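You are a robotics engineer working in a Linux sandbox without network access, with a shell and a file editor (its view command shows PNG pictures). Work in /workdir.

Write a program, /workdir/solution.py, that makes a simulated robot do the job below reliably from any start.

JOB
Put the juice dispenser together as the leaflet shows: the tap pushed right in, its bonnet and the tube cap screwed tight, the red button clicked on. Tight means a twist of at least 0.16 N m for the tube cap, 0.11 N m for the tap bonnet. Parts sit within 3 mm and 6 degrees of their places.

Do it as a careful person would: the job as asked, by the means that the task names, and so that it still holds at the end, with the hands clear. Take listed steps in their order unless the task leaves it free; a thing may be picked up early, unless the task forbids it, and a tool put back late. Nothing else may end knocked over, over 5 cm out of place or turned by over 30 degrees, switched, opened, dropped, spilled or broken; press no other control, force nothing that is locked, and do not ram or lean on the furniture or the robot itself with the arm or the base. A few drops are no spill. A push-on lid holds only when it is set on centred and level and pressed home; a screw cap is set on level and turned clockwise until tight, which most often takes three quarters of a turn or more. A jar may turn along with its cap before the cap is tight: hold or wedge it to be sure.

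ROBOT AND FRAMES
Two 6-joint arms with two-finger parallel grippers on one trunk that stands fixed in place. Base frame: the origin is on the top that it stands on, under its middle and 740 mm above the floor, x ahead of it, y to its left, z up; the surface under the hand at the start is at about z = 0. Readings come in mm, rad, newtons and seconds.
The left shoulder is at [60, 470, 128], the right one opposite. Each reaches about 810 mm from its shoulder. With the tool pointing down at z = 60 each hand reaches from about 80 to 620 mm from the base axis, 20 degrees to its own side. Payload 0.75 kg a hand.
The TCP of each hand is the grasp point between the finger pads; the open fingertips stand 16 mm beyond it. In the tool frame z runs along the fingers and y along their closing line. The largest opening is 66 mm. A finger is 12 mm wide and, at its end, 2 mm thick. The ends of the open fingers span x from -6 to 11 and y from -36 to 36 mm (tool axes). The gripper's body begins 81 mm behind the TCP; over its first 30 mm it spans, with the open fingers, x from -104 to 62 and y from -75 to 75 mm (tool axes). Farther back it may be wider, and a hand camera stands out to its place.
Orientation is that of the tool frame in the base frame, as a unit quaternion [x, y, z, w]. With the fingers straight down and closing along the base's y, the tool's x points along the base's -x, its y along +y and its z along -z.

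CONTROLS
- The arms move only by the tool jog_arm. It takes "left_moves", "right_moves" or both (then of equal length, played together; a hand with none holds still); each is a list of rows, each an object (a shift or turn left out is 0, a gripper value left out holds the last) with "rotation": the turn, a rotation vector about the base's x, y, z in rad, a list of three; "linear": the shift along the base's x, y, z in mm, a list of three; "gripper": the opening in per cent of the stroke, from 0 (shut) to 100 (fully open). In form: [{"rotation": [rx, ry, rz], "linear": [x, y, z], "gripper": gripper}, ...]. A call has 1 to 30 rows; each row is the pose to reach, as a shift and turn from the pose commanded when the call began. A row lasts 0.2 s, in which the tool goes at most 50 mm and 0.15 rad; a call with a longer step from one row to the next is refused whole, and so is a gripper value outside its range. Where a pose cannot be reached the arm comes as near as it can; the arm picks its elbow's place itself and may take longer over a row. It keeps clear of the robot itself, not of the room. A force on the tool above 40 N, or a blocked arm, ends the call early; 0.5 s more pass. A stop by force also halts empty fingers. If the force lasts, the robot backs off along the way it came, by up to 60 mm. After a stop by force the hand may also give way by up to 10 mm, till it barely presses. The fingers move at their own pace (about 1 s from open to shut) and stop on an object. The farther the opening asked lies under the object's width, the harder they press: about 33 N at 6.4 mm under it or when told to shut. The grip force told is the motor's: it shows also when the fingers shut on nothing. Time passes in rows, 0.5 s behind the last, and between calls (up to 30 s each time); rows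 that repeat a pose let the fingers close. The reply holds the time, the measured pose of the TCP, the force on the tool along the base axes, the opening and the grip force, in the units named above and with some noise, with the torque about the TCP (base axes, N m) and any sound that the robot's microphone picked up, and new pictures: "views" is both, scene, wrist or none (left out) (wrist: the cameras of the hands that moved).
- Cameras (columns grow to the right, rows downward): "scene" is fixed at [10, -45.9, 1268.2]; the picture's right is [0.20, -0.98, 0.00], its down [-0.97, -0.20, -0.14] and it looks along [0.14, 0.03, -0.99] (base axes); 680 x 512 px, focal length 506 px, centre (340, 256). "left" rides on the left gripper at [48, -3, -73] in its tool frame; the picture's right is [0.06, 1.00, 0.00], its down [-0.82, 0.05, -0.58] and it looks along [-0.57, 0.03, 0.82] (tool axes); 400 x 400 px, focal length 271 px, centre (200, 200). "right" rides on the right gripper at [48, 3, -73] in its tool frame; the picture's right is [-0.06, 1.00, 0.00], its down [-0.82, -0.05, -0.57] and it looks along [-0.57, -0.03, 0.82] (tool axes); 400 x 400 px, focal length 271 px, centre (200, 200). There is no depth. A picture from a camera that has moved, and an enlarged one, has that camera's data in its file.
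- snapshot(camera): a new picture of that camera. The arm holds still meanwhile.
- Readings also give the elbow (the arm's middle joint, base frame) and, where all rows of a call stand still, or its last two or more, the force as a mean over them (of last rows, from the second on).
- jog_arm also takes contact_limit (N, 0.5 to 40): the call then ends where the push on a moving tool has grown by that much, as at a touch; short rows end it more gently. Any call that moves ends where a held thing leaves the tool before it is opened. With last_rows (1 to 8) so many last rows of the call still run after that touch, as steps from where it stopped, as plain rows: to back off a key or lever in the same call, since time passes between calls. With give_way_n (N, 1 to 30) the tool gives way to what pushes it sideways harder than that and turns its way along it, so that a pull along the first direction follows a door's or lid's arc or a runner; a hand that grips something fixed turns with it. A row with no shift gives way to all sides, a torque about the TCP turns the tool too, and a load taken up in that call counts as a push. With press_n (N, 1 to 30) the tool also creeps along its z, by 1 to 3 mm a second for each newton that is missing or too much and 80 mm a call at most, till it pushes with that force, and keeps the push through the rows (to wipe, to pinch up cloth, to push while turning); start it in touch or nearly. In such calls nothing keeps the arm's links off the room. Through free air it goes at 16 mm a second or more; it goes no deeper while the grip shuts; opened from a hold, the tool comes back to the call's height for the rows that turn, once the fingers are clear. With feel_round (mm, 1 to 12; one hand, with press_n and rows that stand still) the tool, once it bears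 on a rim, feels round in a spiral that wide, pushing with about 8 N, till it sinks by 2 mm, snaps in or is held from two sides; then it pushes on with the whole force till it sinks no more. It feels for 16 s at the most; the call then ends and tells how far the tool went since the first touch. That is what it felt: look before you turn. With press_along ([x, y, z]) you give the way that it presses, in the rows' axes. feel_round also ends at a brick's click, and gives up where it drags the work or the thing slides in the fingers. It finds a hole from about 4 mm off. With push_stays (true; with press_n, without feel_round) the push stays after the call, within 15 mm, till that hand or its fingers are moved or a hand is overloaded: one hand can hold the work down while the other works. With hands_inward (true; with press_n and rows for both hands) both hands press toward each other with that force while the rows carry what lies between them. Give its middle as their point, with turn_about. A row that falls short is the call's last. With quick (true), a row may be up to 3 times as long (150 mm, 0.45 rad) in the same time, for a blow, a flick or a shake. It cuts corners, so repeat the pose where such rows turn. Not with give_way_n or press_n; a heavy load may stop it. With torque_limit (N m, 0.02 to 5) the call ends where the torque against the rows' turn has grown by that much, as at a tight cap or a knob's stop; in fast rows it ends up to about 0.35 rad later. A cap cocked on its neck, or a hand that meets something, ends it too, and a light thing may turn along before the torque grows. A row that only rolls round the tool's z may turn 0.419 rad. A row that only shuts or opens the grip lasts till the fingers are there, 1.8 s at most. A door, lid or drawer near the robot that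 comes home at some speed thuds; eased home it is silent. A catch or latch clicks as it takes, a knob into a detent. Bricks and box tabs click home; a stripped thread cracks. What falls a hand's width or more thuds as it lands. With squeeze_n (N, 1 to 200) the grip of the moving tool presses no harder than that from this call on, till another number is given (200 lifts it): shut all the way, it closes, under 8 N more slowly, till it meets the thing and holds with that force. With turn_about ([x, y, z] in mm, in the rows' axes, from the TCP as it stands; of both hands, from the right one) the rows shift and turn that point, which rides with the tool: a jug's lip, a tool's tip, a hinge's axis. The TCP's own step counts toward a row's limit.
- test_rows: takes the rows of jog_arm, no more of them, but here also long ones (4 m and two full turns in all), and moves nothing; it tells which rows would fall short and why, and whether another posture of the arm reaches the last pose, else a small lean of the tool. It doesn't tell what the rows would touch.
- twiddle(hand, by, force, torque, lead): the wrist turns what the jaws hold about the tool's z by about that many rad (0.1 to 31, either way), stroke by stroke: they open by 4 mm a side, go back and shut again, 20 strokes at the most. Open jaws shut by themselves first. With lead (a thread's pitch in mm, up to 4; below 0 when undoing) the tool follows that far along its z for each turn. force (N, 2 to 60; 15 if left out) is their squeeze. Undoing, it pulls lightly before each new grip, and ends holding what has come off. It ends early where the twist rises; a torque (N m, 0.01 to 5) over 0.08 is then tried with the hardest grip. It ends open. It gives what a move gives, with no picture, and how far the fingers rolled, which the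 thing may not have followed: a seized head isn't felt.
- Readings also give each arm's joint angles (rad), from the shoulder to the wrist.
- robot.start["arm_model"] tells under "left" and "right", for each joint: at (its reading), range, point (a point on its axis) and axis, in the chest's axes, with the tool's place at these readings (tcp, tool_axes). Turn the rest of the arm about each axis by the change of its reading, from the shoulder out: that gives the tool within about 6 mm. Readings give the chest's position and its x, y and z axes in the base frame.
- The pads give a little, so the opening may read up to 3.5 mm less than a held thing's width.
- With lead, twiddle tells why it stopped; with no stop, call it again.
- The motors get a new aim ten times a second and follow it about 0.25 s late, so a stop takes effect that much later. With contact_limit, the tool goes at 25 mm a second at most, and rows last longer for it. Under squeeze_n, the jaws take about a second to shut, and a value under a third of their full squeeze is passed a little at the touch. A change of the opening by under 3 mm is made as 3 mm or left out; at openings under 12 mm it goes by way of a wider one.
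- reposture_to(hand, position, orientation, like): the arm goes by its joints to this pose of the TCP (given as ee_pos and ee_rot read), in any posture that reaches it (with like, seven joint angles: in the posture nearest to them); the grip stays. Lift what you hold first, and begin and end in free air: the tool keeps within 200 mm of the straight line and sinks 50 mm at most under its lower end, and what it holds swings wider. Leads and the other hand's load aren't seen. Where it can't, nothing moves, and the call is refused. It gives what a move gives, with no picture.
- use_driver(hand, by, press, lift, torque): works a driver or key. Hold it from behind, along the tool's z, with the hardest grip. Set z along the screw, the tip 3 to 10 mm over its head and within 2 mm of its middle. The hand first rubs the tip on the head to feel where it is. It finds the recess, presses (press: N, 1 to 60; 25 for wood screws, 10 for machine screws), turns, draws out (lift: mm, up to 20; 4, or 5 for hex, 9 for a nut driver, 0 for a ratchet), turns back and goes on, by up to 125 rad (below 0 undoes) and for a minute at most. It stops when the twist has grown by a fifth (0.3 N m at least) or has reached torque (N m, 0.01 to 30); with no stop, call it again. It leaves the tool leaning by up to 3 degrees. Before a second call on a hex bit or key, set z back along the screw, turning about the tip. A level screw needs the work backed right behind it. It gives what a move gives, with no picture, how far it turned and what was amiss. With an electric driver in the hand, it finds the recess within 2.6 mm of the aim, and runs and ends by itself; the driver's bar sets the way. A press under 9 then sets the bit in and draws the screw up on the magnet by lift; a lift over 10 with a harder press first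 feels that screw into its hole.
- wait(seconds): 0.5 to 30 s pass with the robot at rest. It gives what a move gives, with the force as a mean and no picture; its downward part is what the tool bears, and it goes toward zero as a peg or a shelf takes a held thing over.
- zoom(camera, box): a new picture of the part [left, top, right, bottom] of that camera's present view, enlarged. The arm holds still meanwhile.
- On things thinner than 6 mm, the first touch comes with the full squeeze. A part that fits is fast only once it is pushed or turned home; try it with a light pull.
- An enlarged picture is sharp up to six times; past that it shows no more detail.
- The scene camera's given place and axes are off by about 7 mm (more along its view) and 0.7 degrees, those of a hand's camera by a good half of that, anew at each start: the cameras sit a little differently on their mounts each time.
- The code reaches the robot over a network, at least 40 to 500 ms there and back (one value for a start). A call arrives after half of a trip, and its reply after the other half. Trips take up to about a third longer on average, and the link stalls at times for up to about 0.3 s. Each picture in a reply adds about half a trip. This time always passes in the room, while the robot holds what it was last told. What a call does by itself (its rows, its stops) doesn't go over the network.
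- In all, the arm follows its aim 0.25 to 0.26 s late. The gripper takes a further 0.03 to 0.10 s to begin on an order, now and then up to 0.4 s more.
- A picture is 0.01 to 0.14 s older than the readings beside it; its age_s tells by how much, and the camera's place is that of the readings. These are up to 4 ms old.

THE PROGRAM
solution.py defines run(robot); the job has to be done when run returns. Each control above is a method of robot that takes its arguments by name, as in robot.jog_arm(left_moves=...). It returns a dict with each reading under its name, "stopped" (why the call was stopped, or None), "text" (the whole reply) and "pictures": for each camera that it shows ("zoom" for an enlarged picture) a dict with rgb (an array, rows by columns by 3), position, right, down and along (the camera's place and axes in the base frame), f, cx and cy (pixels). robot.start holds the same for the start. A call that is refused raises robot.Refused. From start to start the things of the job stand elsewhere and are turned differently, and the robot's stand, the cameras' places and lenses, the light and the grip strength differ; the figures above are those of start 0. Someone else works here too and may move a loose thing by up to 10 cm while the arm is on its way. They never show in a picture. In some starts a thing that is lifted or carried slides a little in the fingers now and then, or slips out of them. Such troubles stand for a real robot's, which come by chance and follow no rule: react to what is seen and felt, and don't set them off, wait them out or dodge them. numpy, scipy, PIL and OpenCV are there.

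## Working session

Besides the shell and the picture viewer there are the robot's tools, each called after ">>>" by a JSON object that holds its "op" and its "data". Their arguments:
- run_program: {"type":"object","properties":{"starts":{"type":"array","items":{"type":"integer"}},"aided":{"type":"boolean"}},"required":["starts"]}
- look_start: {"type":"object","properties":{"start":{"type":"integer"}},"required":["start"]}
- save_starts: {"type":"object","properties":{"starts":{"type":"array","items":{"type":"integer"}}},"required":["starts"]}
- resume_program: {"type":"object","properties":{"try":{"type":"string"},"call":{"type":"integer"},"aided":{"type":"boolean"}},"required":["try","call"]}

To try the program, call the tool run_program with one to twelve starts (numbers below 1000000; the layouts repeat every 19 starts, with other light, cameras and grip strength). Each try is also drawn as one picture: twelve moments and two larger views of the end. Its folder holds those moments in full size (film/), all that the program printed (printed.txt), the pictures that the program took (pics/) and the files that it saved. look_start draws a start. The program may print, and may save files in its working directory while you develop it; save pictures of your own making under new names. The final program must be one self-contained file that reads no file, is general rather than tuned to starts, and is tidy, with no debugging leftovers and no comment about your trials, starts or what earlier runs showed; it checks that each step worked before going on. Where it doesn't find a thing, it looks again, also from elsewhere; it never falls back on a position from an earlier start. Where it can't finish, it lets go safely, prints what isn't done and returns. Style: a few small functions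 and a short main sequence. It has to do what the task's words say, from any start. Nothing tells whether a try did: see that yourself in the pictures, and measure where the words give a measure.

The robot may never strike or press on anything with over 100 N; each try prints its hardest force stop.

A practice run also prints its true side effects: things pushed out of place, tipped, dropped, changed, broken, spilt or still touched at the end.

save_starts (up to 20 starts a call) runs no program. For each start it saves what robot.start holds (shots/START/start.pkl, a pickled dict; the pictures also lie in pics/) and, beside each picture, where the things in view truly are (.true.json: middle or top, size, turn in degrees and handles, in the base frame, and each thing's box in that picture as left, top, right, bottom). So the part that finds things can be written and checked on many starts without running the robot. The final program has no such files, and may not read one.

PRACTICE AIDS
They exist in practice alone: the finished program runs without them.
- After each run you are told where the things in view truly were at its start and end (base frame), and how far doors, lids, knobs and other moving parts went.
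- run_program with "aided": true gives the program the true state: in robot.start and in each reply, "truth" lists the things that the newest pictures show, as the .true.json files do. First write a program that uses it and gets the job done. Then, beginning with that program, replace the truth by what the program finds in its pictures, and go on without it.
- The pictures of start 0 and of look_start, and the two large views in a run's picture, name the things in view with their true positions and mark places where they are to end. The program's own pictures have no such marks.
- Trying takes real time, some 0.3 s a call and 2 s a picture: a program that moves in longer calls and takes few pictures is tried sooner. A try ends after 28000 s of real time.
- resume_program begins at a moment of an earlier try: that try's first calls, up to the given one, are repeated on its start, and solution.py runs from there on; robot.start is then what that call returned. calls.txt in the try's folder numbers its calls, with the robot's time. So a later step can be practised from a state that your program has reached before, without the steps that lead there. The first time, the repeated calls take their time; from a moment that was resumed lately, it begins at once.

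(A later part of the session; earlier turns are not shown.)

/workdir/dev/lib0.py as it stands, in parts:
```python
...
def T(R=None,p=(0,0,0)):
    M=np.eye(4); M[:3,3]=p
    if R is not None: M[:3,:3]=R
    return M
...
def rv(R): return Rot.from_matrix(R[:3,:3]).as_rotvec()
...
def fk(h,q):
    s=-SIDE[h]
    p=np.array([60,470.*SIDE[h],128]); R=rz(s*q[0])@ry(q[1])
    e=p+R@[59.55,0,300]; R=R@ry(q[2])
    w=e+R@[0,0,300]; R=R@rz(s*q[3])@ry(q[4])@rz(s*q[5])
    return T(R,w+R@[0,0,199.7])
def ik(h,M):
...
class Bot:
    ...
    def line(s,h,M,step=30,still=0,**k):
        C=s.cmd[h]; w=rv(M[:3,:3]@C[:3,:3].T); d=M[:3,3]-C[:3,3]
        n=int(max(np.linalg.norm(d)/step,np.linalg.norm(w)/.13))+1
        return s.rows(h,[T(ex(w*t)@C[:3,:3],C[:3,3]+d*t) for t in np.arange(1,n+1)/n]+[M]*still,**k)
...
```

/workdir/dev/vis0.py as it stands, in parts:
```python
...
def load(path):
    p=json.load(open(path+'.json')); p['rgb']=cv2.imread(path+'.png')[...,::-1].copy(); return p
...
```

```bash
cd /workdir; head -28 runs/009_start14/printed.txt; python3 - <<'E'
import sys; sys.path.insert(0,'dev')
from lib0 import *
for s in (14,33,3):
    out=pickle.load(open(f'runs/009_start{s}/out.pkl','rb'))
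    for h,tag,t,q,r,P,F,Mo in out[:27]:
        C=fk(h,q); print(s,tag,'%.1f'%t,np.degrees(q-r),P[:3,3]-C[:3,3],np.degrees(rv(P[:3,:3]@C[:3,:3].T)),'| ik',np.degrees(ik(h,P)-r)) if s!=3 else 0
E
```

```text
right step 3.8 [ 0.44  0.28  0.34 -0.48 -0.3   0.09] [0. 0. 0. 0. 0. 0.] [0.9, -0.4, 2.8] [-0.18, 0.1, -0.02]
right step 5.2 [ 0.35  0.25 -0.26 -0.29 -0.22  0.4 ] [0.69 0.63 0.   0.4  0.52 0.29] [-3.7, -4.0, -2.3] [0.09, -0.2, -0.01]
right step 6.5 [ 0.43  0.56 -0.86 -0.49  0.21  0.43] [1.2  0.92 0.   1.2  0.69 0.86] [-3.2, -3.7, -2.0] [-0.02, -0.1, 0.03]
right step 7.8 [ 0.23  0.24 -0.6  -0.23  0.01  0.23] [ 2.01  1.83 -0.86  1.55  1.49  1.66] [-4.2, -5.4, -4.1] [0.09, -0.18, 0.02]
right step 9.1 [ 0.37  0.56 -0.8  -0.2   0.09  0.2 ] [ 2.46  2.12 -1.26  2.12  2.01  2.29] [-3.6, -4.5, -2.8] [0.03, -0.12, -0.01]
right step 10.3 [ 0.57  0.47 -0.77 -0.41 -0.11  0.34] [ 2.86  2.81 -1.89  2.92  2.81  2.75] [-3.9, -4.4, -3.2] [0.09, -0.16, -0.03]
right step 11.6 [ 0.03 -0.13 -0.05 -0.43 -0.71 -0.21] [ 2.81  2.81 -2.01  2.35  2.81  2.69] [-0.9, -0.7, -0.6] [-0.08, 0.19, 0.03]
right step 12.9 [ 0.17 -0.73  0.32 -0.52 -0.62 -0.  ] [ 2.06  2.81 -1.78  1.83  2.12  1.89] [4.7, 4.1, 3.0] [-0.09, 0.15, -0.01]
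right step 14.2 [ 0.03 -0.76  0.23 -0.49 -0.3  -0.09] [ 1.6   2.23 -1.09  1.2   1.2   1.38] [4.5, 5.8, 3.1] [-0.14, 0.15, -0.03]
right step 15.5 [ 0.06 -0.96  0.32 -0.63 -0.5  -0.  ] [ 0.97  1.83 -0.57  0.74  0.8   0.69] [4.0, 6.4, 3.0] [-0.08, 0.16, -0.02]
right step 16.9 [ 0.15 -0.75  0.11 -0.71 -0.19  0.2 ] [ 0.29  1.03  0.23  0.23 -0.11 -0.11] [4.8, 6.0, 1.8] [-0.08, 0.2, -0.01]
right step 18.1 [ 0.35 -1.12  0.6  -0.91 -0.61  0.29] [-0.52  0.8   0.34 -0.17 -0.29 -0.8 ] [4.8, 4.8, 2.5] [-0.07, 0.16, -0.01]
right step 19.4 [ 0.04 -0.92  0.4  -0.42 -0.41  0.09] [-0.8   0.    1.15 -1.26 -1.09 -1.2 ] [6.6, 5.3, 2.4] [-0.11, 0.17, -0.02]
right step 20.6 [ 0.07 -1.06  0.54 -0.74 -0.61  0.12] [-1.43 -0.46  1.6  -1.55 -1.49 -1.83] [4.7, 6.2, 3.0] [-0.1, 0.2, 0.02]
right step 21.9 [ 0.27 -0.98  0.45 -0.71 -0.52  0.32] [-2.23 -1.15  2.29 -2.18 -2.18 -2.64] [4.7, 4.0, 2.3] [-0.05, 0.17, 0.01]
right step 23.2 [ 0.36 -0.83  0.25 -0.79 -0.38  0.41] [-2.92 -1.89  3.09 -2.69 -2.92 -3.32] [5.8, 5.0, 2.4] [-0.08, 0.17, 0.01]
right step 24.5 [ 0.56 -0.23 -0.35 -0.42 -0.12  0.61] [-2.52 -1.89  3.09 -2.46 -2.58 -2.92] [-0.9, -1.2, -2.4] [0.08, -0.17, 0.03]
right step 25.8 [ 0.64  0.37 -0.89 -0.51  0.19  0.64] [-2.01 -1.89  3.04 -1.78 -2.29 -2.35] [-3.3, -4.0, -3.4] [0.06, -0.16, 0.03]
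right step 27.1 [ 0.44  0.34 -0.69 -0.31 -0.01  0.49] [-1.2  -1.26  2.23 -1.38 -1.49 -1.6 ] [-4.6, -3.9, -3.9] [0.07, -0.19, -0.01]
right step 28.4 [ 0.64  0.42 -0.77 -0.51  0.19  0.69] [-0.8  -0.74  1.72 -0.57 -1.09 -1.2 ] [-4.4, -4.1, -3.6] [0.08, -0.19, 0.01]
right step 29.7 [ 0.44  0.34 -0.46 -0.31 -0.19  0.32] [ 0.   -0.06  0.8  -0.17 -0.11 -0.23] [-3.6, -5.2, -3.5] [0.07, -0.19, 0.03]
right far 31.1 [ 0.25  0.55 -0.79 -0.21  0.2   0.31] [ 4.18  3.72 -2.86  3.72  3.5   3.78] [-4.1, -4.7, -3.3] [0.09, -0.2, 0.02]
right wait 32.4 [ 0.25  0.32 -0.68 -0.21 -0.08  0.31] [ 4.18  3.95 -2.98  3.72  3.78  3.78] [-4.7, -4.8, -3.3] [0.1, -0.16, 0.01]
right wait 34.3 [ 0.25  0.32 -0.68 -0.21 -0.08  0.31] [ 4.18  3.95 -2.98  3.72  3.78  3.78] [-4.4, -5.1, -3.7] [0.1, -0.2, -0.04]
right wait 37.2 [ 0.25  0.32 -0.68 -0.21 -0.08  0.31] [ 4.18  3.95 -2.98  3.72  3.78  3.78] [-3.5, -4.7, -3.8] [0.09, -0.19, 0.04]
right wait 42.1 [ 0.25  0.32 -0.68 -0.21 -0.08  0.31] [ 4.18  3.95 -2.98  3.72  3.78  3.78] [-3.6, -4.3, -4.0] [0.13, -0.18, -0.04]
right wait 51.0 [ 0.25  0.32 -0.68 -0.21 -0.08  0.31] [ 4.18  3.95 -2.98  3.72  3.78  3.78] [-4.2, -4.7, -2.7] [0.12, -0.2, 0.01]
left step 55.8 [ 0.22  0.44 -1.4  -0.17  0.54  0.28] [0. 0. 0. 0. 0. 0.] [-6.5, 6.5, -3.2] [0.13, 0.09, -0.01]
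14 step 3.8 [ 0.44  0.28  0.34 -0.48 -0.3   0.09] [ 0.5 -1.2  3.3] [ 0.53  0.11 -0.34] | ik [ 0.01 -0.01  0.08 -0.02 -0.05  0.  ]
14 step 5.2 [ 0.35  0.25 -0.26 -0.29 -0.22  0.4 ] [-0.61 -2.22  0.15] [0.1  0.41 0.04] | ik [-0.03  0.01 -0.    0.12 -0.01 -0.02]
14 step 6.5 [ 0.43  0.56 -0.86 -0.49  0.21  0.43] [-1.03 -2.99 -0.71] [ 0.35  0.38 -0.08] | ik [-0.06  0.02 -0.05  0.06 -0.03  0.02]
14 step 7.8 [ 0.23  0.24 -0.6  -0.23  0.01  0.23] [-0.97 -2.51 -1.49] [-0.11  0.29 -0.08] | ik [ 0.   -0.05  0.04 -0.09 -0.05  0.08]
14 step 9.1 [ 0.37  0.56 -0.8  -0.2   0.09  0.2 ] [-0.83 -3.48 -0.17] [ 0.07  0.22 -0.19] | ik [-0.    0.02 -0.09  0.01  0.03  0.01]
14 step 10.3 [ 0.57  0.47 -0.77 -0.41 -0.11  0.34] [-1.   -3.89 -0.77] [ 0.08  0.56 -0.33] | ik [ 0.04 -0.01 -0.    0.07 -0.05  0.14]
14 step 11.6 [ 0.03 -0.13 -0.05 -0.43 -0.71 -0.21] [-2.63 -0.68 -1.47] [-0.35  0.91 -0.16] | ik [ 0.03  0.01  0.04 -0.01 -0.07 -0.01]
14 step 12.9 [ 0.17 -0.73  0.32 -0.52 -0.62 -0.  ] [-0.17  1.09 -3.19] [-0.42  1.04 -0.21] | ik [ 0.06  0.08 -0.11 -0.06  0.01  0.12]
14 step 14.2 [ 0.03 -0.76  0.23 -0.49 -0.3  -0.09] [-0.63  1.81 -3.91] [-0.17  1.04 -0.18] | ik [-0.04 -0.03  0.06  0.13 -0.02  0.03]
14 step 15.5 [ 0.06 -0.96  0.32 -0.63 -0.5  -0.  ] [-0.01  2.08 -4.75] [-0.31  1.11 -0.09] | ik [-0.02 -0.    0.01 -0.05 -0.15  0.02]
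14 step 16.9 [ 0.15 -0.75  0.11 -0.71 -0.19  0.2 ] [-0.2  2.1 -4.6] [-0.09  0.96  0.03] | ik [ 0.07  0.    0.04 -0.09 -0.12  0.09]
14 step 18.1 [ 0.35 -1.12  0.6  -0.91 -0.61  0.29] [ 0.79  2.27 -4.76] [-0.22  1.4   0.01] | ik [ 0.07  0.06  0.01 -0.06 -0.04 -0.01]
14 step 19.4 [ 0.04 -0.92  0.4  -0.42 -0.41  0.09] [ 0.57  1.99 -3.93] [-0.34  0.97 -0.05] | ik [-0.03  0.04 -0.07  0.01  0.03  0.06]
14 step 20.6 [ 0.07 -1.06  0.54 -0.74 -0.61  0.12] [-0.36  2.45 -4.51] [-0.29  1.34  0.07] | ik [-0.   -0.02  0.06 -0.01 -0.   -0.04]
14 step 21.9 [ 0.27 -0.98  0.45 -0.71 -0.52  0.32] [ 0.69  1.55 -3.5 ] [-0.1   1.15  0.03] | ik [-0.02 -0.08 -0.02  0.04 -0.04 -0.01]
14 step 23.2 [ 0.36 -0.83  0.25 -0.79 -0.38  0.41] [ 0.44  0.69 -4.6 ] [-0.13  1.22  0.01] | ik [-0.01 -0.03  0.09 -0.02 -0.04  0.01]
14 step 24.5 [ 0.56 -0.23 -0.35 -0.42 -0.12  0.61] [ 0.49 -2.85 -3.8 ] [-0.17  0.74 -0.1 ] | ik [-0.05 -0.09  0.14  0.03 -0.11  0.09]
14 step 25.8 [ 0.64  0.37 -0.89 -0.51  0.19  0.64] [-0.16 -4.05 -2.51] [ 0.19  0.55 -0.14] | ik [-0.1   0.   -0.02  0.08 -0.06  0.03]
14 step 27.1 [ 0.44  0.34 -0.69 -0.31 -0.01  0.49] [-1.13 -3.01 -1.63] [ 0.04  0.38 -0.  ] | ik [ 0.05 -0.05  0.06  0.02 -0.13  0.11]
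14 step 28.4 [ 0.64  0.42 -0.77 -0.51  0.19  0.69] [-0.41 -4.03 -1.36] [0.28 0.5  0.  ] | ik [-0.09 -0.06  0.05  0.12  0.01 -0.04]
14 step 29.7 [ 0.44  0.34 -0.46 -0.31 -0.19  0.32] [-0.8 -3.2 -0.3] [ 0.03  0.39 -0.09] | ik [ 0.   -0.03  0.03  0.02 -0.05 -0.03]
14 far 31.1 [ 0.25  0.55 -0.79 -0.21  0.2   0.31] [-0.99 -2.87 -0.45] [ 0.14  0.05 -0.11] | ik [ 0.01 -0.05  0.07 -0.07 -0.12  0.15]
14 wait 32.4 [ 0.25  0.32 -0.68 -0.21 -0.08  0.31] [-1.29 -2.97 -0.85] [ 0.01  0.37 -0.09] | ik [-0.04 -0.12  0.06  0.08 -0.13  0.1 ]
14 wait 34.3 [ 0.25  0.32 -0.68 -0.21 -0.08  0.31] [-1.29 -2.97 -0.85] [ 0.01  0.37 -0.09] | ik [-0.04 -0.12  0.06  0.08 -0.13  0.1 ]
14 wait 37.2 [ 0.25  0.32 -0.68 -0.21 -0.08  0.31] [-1.29 -2.87 -0.85] [ 0.01  0.37 -0.09] | ik [-0.03 -0.11  0.05  0.08 -0.12  0.11]
14 wait 42.1 [ 0.25  0.32 -0.68 -0.21 -0.08  0.31] [-1.29 -2.87 -0.85] [ 0.01  0.37 -0.09] | ik [-0.03 -0.11  0.05  0.08 -0.12  0.11]
14 wait 51.0 [ 0.25  0.32 -0.68 -0.21 -0.08  0.31] [-1.19 -2.87 -0.85] [ 0.01  0.37 -0.09] | ik [-0.04 -0.09  0.03  0.08 -0.12  0.1 ]
33 step 3.3 [ 0.03  0.56 -0.29 -0.08 -0.19 -0.08] [-1.4 -1.7  2.2] [ 0.21 -0.02 -0.25] | ik [-0.06  0.04 -0.06  0.04 -0.05  0.07]
33 step 4.2 [ 0.23  0.48 -0.89  0.12  0.3   0.52] [-0.41 -3.12 -1.75] [-0.13  0.07  0.13] | ik [-0.05  0.09 -0.09  0.11  0.03  0.1 ]
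33 step 5.2 [ 0.55  0.28 -0.57 -0.43 -0.08  0.71] [-0.23 -3.89 -1.71] [-0.11  0.56  0.17] | ik [-0.03  0.02  0.05 -0.05  0.04 -0.03]
33 step 6.1 [ 0.46  0.47 -0.77 -0.4   0.12  0.4 ] [-0.97 -3.11 -1.79] [0.1  0.38 0.03] | ik [ 0.05  0.04  0.11 -0.03 -0.12 -0.05]
33 step 7.1 [ 0.26  0.33 -0.85  0.08  0.32  0.2 ] [-0.53 -3.18 -2.47] [-0.25  0.07  0.02] | ik [ 0.05 -0.03  0.05 -0.02  0.02 -0.05]
33 step 8.0 [ 0.23  0.64 -1.4   0.11  0.69  0.22] [-0.6  -3.69 -3.07] [-0.01 -0.11 -0.09] | ik [-0.03 -0.01  0.    0.03 -0.11  0.01]
33 step 9.0 [-0.03  0.04 -0.68 -0.43  0.09 -0.21] [-2.93 -0.38 -3.77] [-0.11  0.63 -0.07] | ik [ 0.06 -0.05  0.15 -0.05 -0.14 -0.07]
33 step 9.9 [-0.06 -0.56 -0.2  -0.4   0.01 -0.06] [-0.77  1.29 -4.89] [-0.29  0.71 -0.07] | ik [-0.01 -0.01  0.03 -0.09 -0.08  0.06]
33 step 10.8 [ 0.03 -1.04  0.   -0.49 -0.19  0.03] [-0.13  1.91 -6.91] [-0.47  1.16 -0.07] | ik [-0.02 -0.03  0.02  0.01 -0.09  0.05]
33 step 11.8 [-0.05 -0.96  0.03 -0.29 -0.33 -0.11] [-0.31  1.68 -6.25] [-0.52  1.02 -0.1 ] | ik [-0.03 -0.04  0.04  0.07 -0.18  0.01]
33 step 12.7 [ 0.15 -0.92  0.   -0.43 -0.13  0.2 ] [ 0.9  1.4 -6. ] [-0.45  0.93  0.02] | ik [ 0.02  0.04 -0.09 -0.08 -0.03  0.05]
33 step 13.7 [ 0.06 -1.07  0.31 -0.63 -0.5   0.12] [-0.31  1.97 -5.56] [-0.43  1.31  0.  ] | ik [-0.01 -0.02  0.03 -0.01 -0.02  0.04]
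33 step 14.6 [-0.13 -1.04  0.34 -0.42 -0.41 -0.08] [-0.43  2.79 -5.13] [-0.38  1.08 -0.05] | ik [-0.02 -0.04  0.04  0.03 -0.07  0.07]
33 step 15.6 [-0.16 -0.95  0.14 -0.39 -0.21 -0.11] [-0.56  3.05 -5.31] [-0.26  0.98  0.06] | ik [-0.01 -0.04 -0.    0.08 -0.08 -0.03]
33 step 16.5 [-0.07 -0.86  0.11 -0.59 -0.29  0.21] [-0.61  2.15 -5.3 ] [-0.26  1.2   0.17] | ik [-0.11  0.02 -0.02  0.06  0.   -0.01]
33 step 17.5 [ 0.07 -0.83  0.02 -0.62  0.02  0.24] [-0.26  2.19 -5.3 ] [-0.15  0.95  0.15] | ik [ 0.06 -0.06  0.05 -0.07  0.03  0.07]
33 step 18.4 [ 0.44 -0.23 -0.58 -0.42  0.28  0.61] [ 0.69 -1.65 -4.5 ] [-0.14  0.63  0.16] | ik [-0.03  0.02 -0.07 -0.01  0.05 -0.02]
33 step 19.4 [ 0.35  0.37 -0.78 -0.39  0.08  0.52] [-1.16 -2.95 -2.21] [0.07 0.5  0.06] | ik [-0.09  0.03  0.    0.06 -0.06  0.01]
33 step 20.3 [ 0.44  0.57 -1.09 -0.31  0.27  0.49] [-1.53 -3.61 -2.83] [0.07 0.27 0.1 ] | ik [ 0.04 -0.02  0.13 -0.01 -0.22  0.  ]
33 step 21.2 [ 0.24  0.42 -1.06 -0.34  0.42  0.23] [-1.91 -2.43 -3.16] [-0.03  0.37 -0.12] | ik [ 0.05  0.03 -0.01 -0.1   0.04  0.17]
33 step 22.2 [ 0.26  0.62 -1.37 -0.31  0.62  0.32] [-2.1 -3.2 -3.5] [0.07 0.28 0.02] | ik [-0.    0.01  0.02 -0.03 -0.02  0.03]
33 far 23.1 [ 0.08  0.32 -1.08 -0.04  0.49  0.19] [-1.79 -2.17 -3.25] [-0.15  0.17  0.05] | ik [ 0.05 -0.07  0.04 -0.01 -0.    0.08]
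33 wait 24.2 [ 0.08  0.32 -1.08 -0.04  0.49  0.13] [-1.79 -2.07 -3.35] [-0.15  0.17  0.05] | ik [ 0.06 -0.05  0.04 -0.01 -0.02  0.03]
33 wait 25.7 [ 0.08  0.32 -1.08 -0.04  0.49  0.13] [-1.79 -2.07 -3.35] [-0.15  0.17  0.05] | ik [ 0.06 -0.05  0.04 -0.01 -0.02  0.03]
33 wait 28.2 [ 0.08  0.32 -1.08 -0.04  0.49  0.13] [-1.79 -2.07 -3.35] [-0.15  0.17  0.05] | ik [ 0.06 -0.05  0.04 -0.01 -0.02  0.03]
33 wait 32.8 [ 0.08  0.32 -1.08 -0.04  0.49  0.13] [-1.79 -2.07 -3.35] [-0.15  0.17  0.05] | ik [ 0.06 -0.05  0.04 -0.01 -0.02  0.03]
33 wait 41.3 [ 0.08  0.32 -1.08 -0.04  0.49  0.13] [-1.79 -2.07 -3.35] [-0.15  0.17  0.05] | ik [ 0.06 -0.05  0.04 -0.01 -0.02  0.03]
```

```bash
cd /workdir; python3 - <<'E'
import sys; sys.path.insert(0,'dev')
from lib0 import *
def jac(h,q):
    M=fk(h,q); return np.array([np.r_[(N[:3,3]-M[:3,3])/1000,rv(N[:3,:3]@M[:3,:3].T)]/1e-6 for N in (fk(h,q+d*1e-6) for d in np.eye(6))]).T
import matplotlib; matplotlib.use('Agg'); import matplotlib.pyplot as plt
fig,ax=plt.subplots(2,6,figsize=(20,8))
for s in (14,33,3):
    out=pickle.load(open(f'runs/009_start{s}/out.pkl','rb'))
    for k,H in enumerate(('right','left')):
        L=[];Tq=[]
        for h,tag,t,q,r,P,F,Mo in out:
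            if h!=H: continue
            r=ik(h,P); L.append(np.degrees(q-r)); Tq.append(-jac(h,r).T@np.r_[F,Mo])
        L=np.array(L);Tq=np.array(Tq)
        for j in range(6): ax[k,j].plot(L[:,j],Tq[:,j],'.-',lw=.3)
        print(s,H,'tau hi',np.percentile(Tq,85,0),'lo',np.percentile(Tq,15,0),'lag hi',np.percentile(L,85,0),'lo',np.percentile(L,15,0))
plt.tight_layout(); plt.savefig('pics/a.png',dpi=70)
E
```

```text
Traceback (most recent call last):
  File "<stdin>", line 5, in <module>
ModuleNotFoundError: No module named 'matplotlib'
```

```bash
cd /workdir; cat > dev/plot.py <<'E'
import numpy as np, cv2
COL=[(0,0,220),(0,160,0),(220,0,0),(0,160,200),(200,0,200),(160,160,0),(0,0,0)]
def panel(series,title='',W=330,H=300,lines=True):
    im=np.full((H,W,3),255,np.uint8); X=np.concatenate([s[0] for s in series]); Y=np.concatenate([s[1] for s in series])
    x0,x1,y0,y1=X.min(),X.max()+1e-9,Y.min(),Y.max()+1e-9
    f=lambda x,y:(int(35+(x-x0)/(x1-x0)*(W-45)),int(H-20-(y-y0)/(y1-y0)*(H-40)))
    if y0<0<y1: cv2.line(im,f(x0,0),f(x1,0),(200,200,200))
    if x0<0<x1: cv2.line(im,f(0,y0),f(0,y1),(200,200,200))
    for (x,y),c in zip(series,COL*5):
        P=[f(a,b) for a,b in zip(x,y)]
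        for p in P: cv2.circle(im,p,2,c,-1)
        if lines:
            for p,q in zip(P,P[1:]): cv2.line(im,p,q,c)
    for t,p in(('%.2f'%y1,(0,24)),('%.2f'%y0,(0,H-20)),('%.2f'%x0,(30,H-4)),('%.2f'%x1,(W-45,H-4)),(title,(60,12))): cv2.putText(im,t,p,0,.4,(0,0,0))
    return im
def grid(ps,cols,name='a'):
    while len(ps)%cols: ps.append(ps[0]*0+255)
    cv2.imwrite('/workdir/pics/'+name+'.png',np.vstack([np.hstack(ps[i:i+cols]) for i in range(0,len(ps),cols)]))
E
python3 - <<'E'
import sys; sys.path.insert(0,'dev')
from lib0 import *
from plot import *
def jac(h,q):
    M=fk(h,q); return np.array([np.r_[(N[:3,3]-M[:3,3])/1000,rv(N[:3,:3]@M[:3,:3].T)]/1e-6 for N in (fk(h,q+d*1e-6) for d in np.eye(6))]).T
S={}
for s in (14,33,3):
    out=pickle.load(open(f'runs/009_start{s}/out.pkl','rb'))
    for k,H in enumerate(('right','left')):
        L=[];Tq=[]
        for h,tag,t,q,r,P,F,Mo in out:
            if h!=H: continue
            r=ik(h,P); L.append(np.degrees(q-r)); Tq.append(-jac(h,r).T@np.r_[F,Mo])
        L=np.array(L);Tq=np.array(Tq)
        for j in range(6): S.setdefault((k,j),[]).append((L[:,j],Tq[:,j]))
        print(s,H,'tau hi',np.percentile(Tq,85,0),'lo',np.percentile(Tq,15,0),'lag hi',np.percentile(L,85,0),'lo',np.percentile(L,15,0))
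grid([panel(S[k],str(k),260,300) for k in sorted(S)],6)
E
```

```text
14 right tau hi [0.26 0.17 2.14 0.2  1.34 0.03] lo [-0.22 -0.6  -2.16 -0.12 -1.1  -0.02] lag hi [ 0.49  0.48  0.43 -0.29  0.12  0.41] lo [ 0.08 -0.9  -0.77 -0.64 -0.49  0.02]
14 left tau hi [0.37 0.41 2.58 0.19 2.14 0.02] lo [-0.32 -1.09 -2.5  -0.13 -1.73 -0.02] lag hi [ 0.16  0.53 -0.03  0.28  0.76  0.22] lo [-0.22 -1.36 -1.38 -0.2   0.15 -0.  ]
33 right tau hi [0.22 0.22 2.21 0.14 1.36 0.03] lo [-0.18 -0.64 -2.16 -0.14 -1.14 -0.03] lag hi [ 0.4   0.45  0.09 -0.03  0.51  0.45] lo [-0.03 -0.92 -1.12 -0.48 -0.14 -0.12]
33 left tau hi [0.3  0.5  2.63 0.13 2.18 0.02] lo [-0.4  -1.42 -2.79 -0.09 -1.85 -0.01] lag hi [ 0.62  0.33  1.15 -0.87 -0.42  0.5 ] lo [ 0.15 -1.47 -0.41 -1.31 -1.21  0.11]
3 right tau hi [0.13 0.01 1.71 0.13 1.19 0.02] lo [-0.27 -0.53 -1.76 -0.12 -0.86 -0.03] lag hi [ 0.62  0.85  0.65 -0.65 -0.08  0.74] lo [ 0.34 -0.8  -0.74 -1.18 -0.87  0.31]
3 left tau hi [0.21 0.45 2.66 0.14 2.14 0.02] lo [-0.27 -1.01 -2.55 -0.12 -1.84 -0.01] lag hi [ 0.43  0.08  0.92 -0.71 -0.12  0.35] lo [ 0.21 -1.47 -0.42 -1.1  -0.79  0.13]
```

View /workdir/pics/a.png

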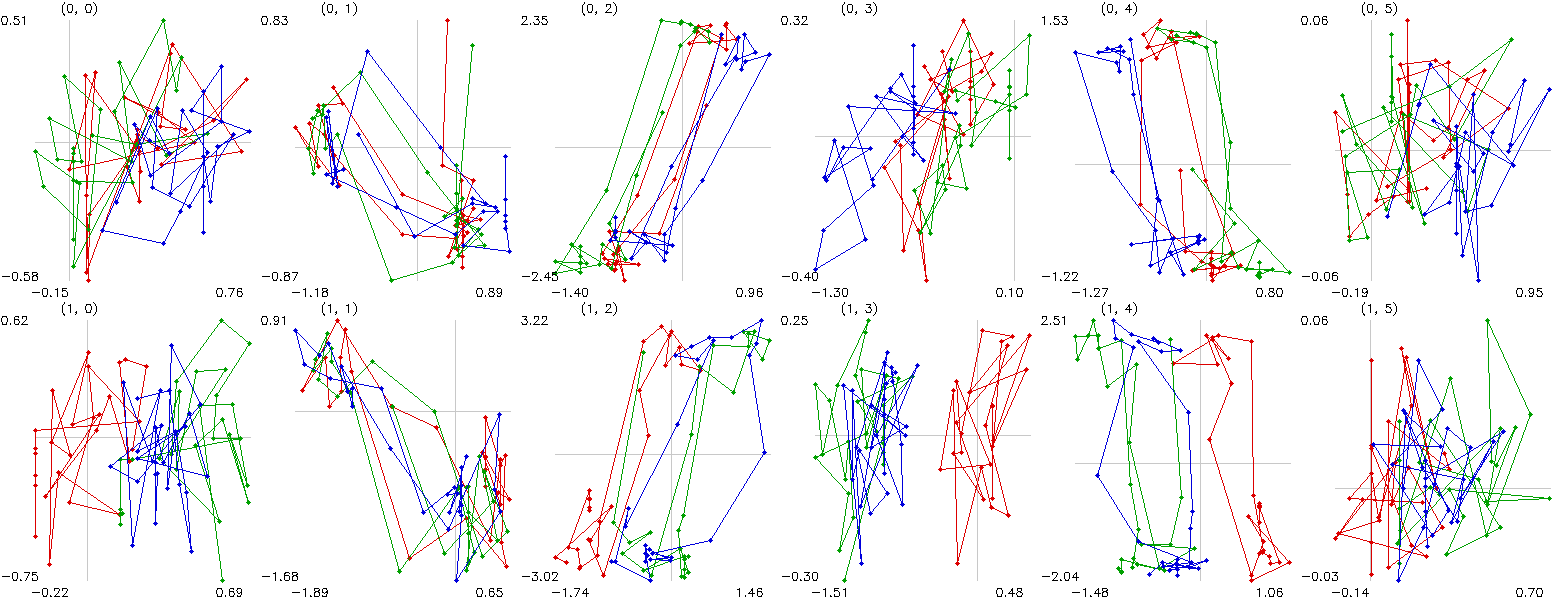

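```bash
cd /workdir/dev; python3 t5.py
```

```text
65.9
19.9
0.0
65.9
19.9
0.0
```

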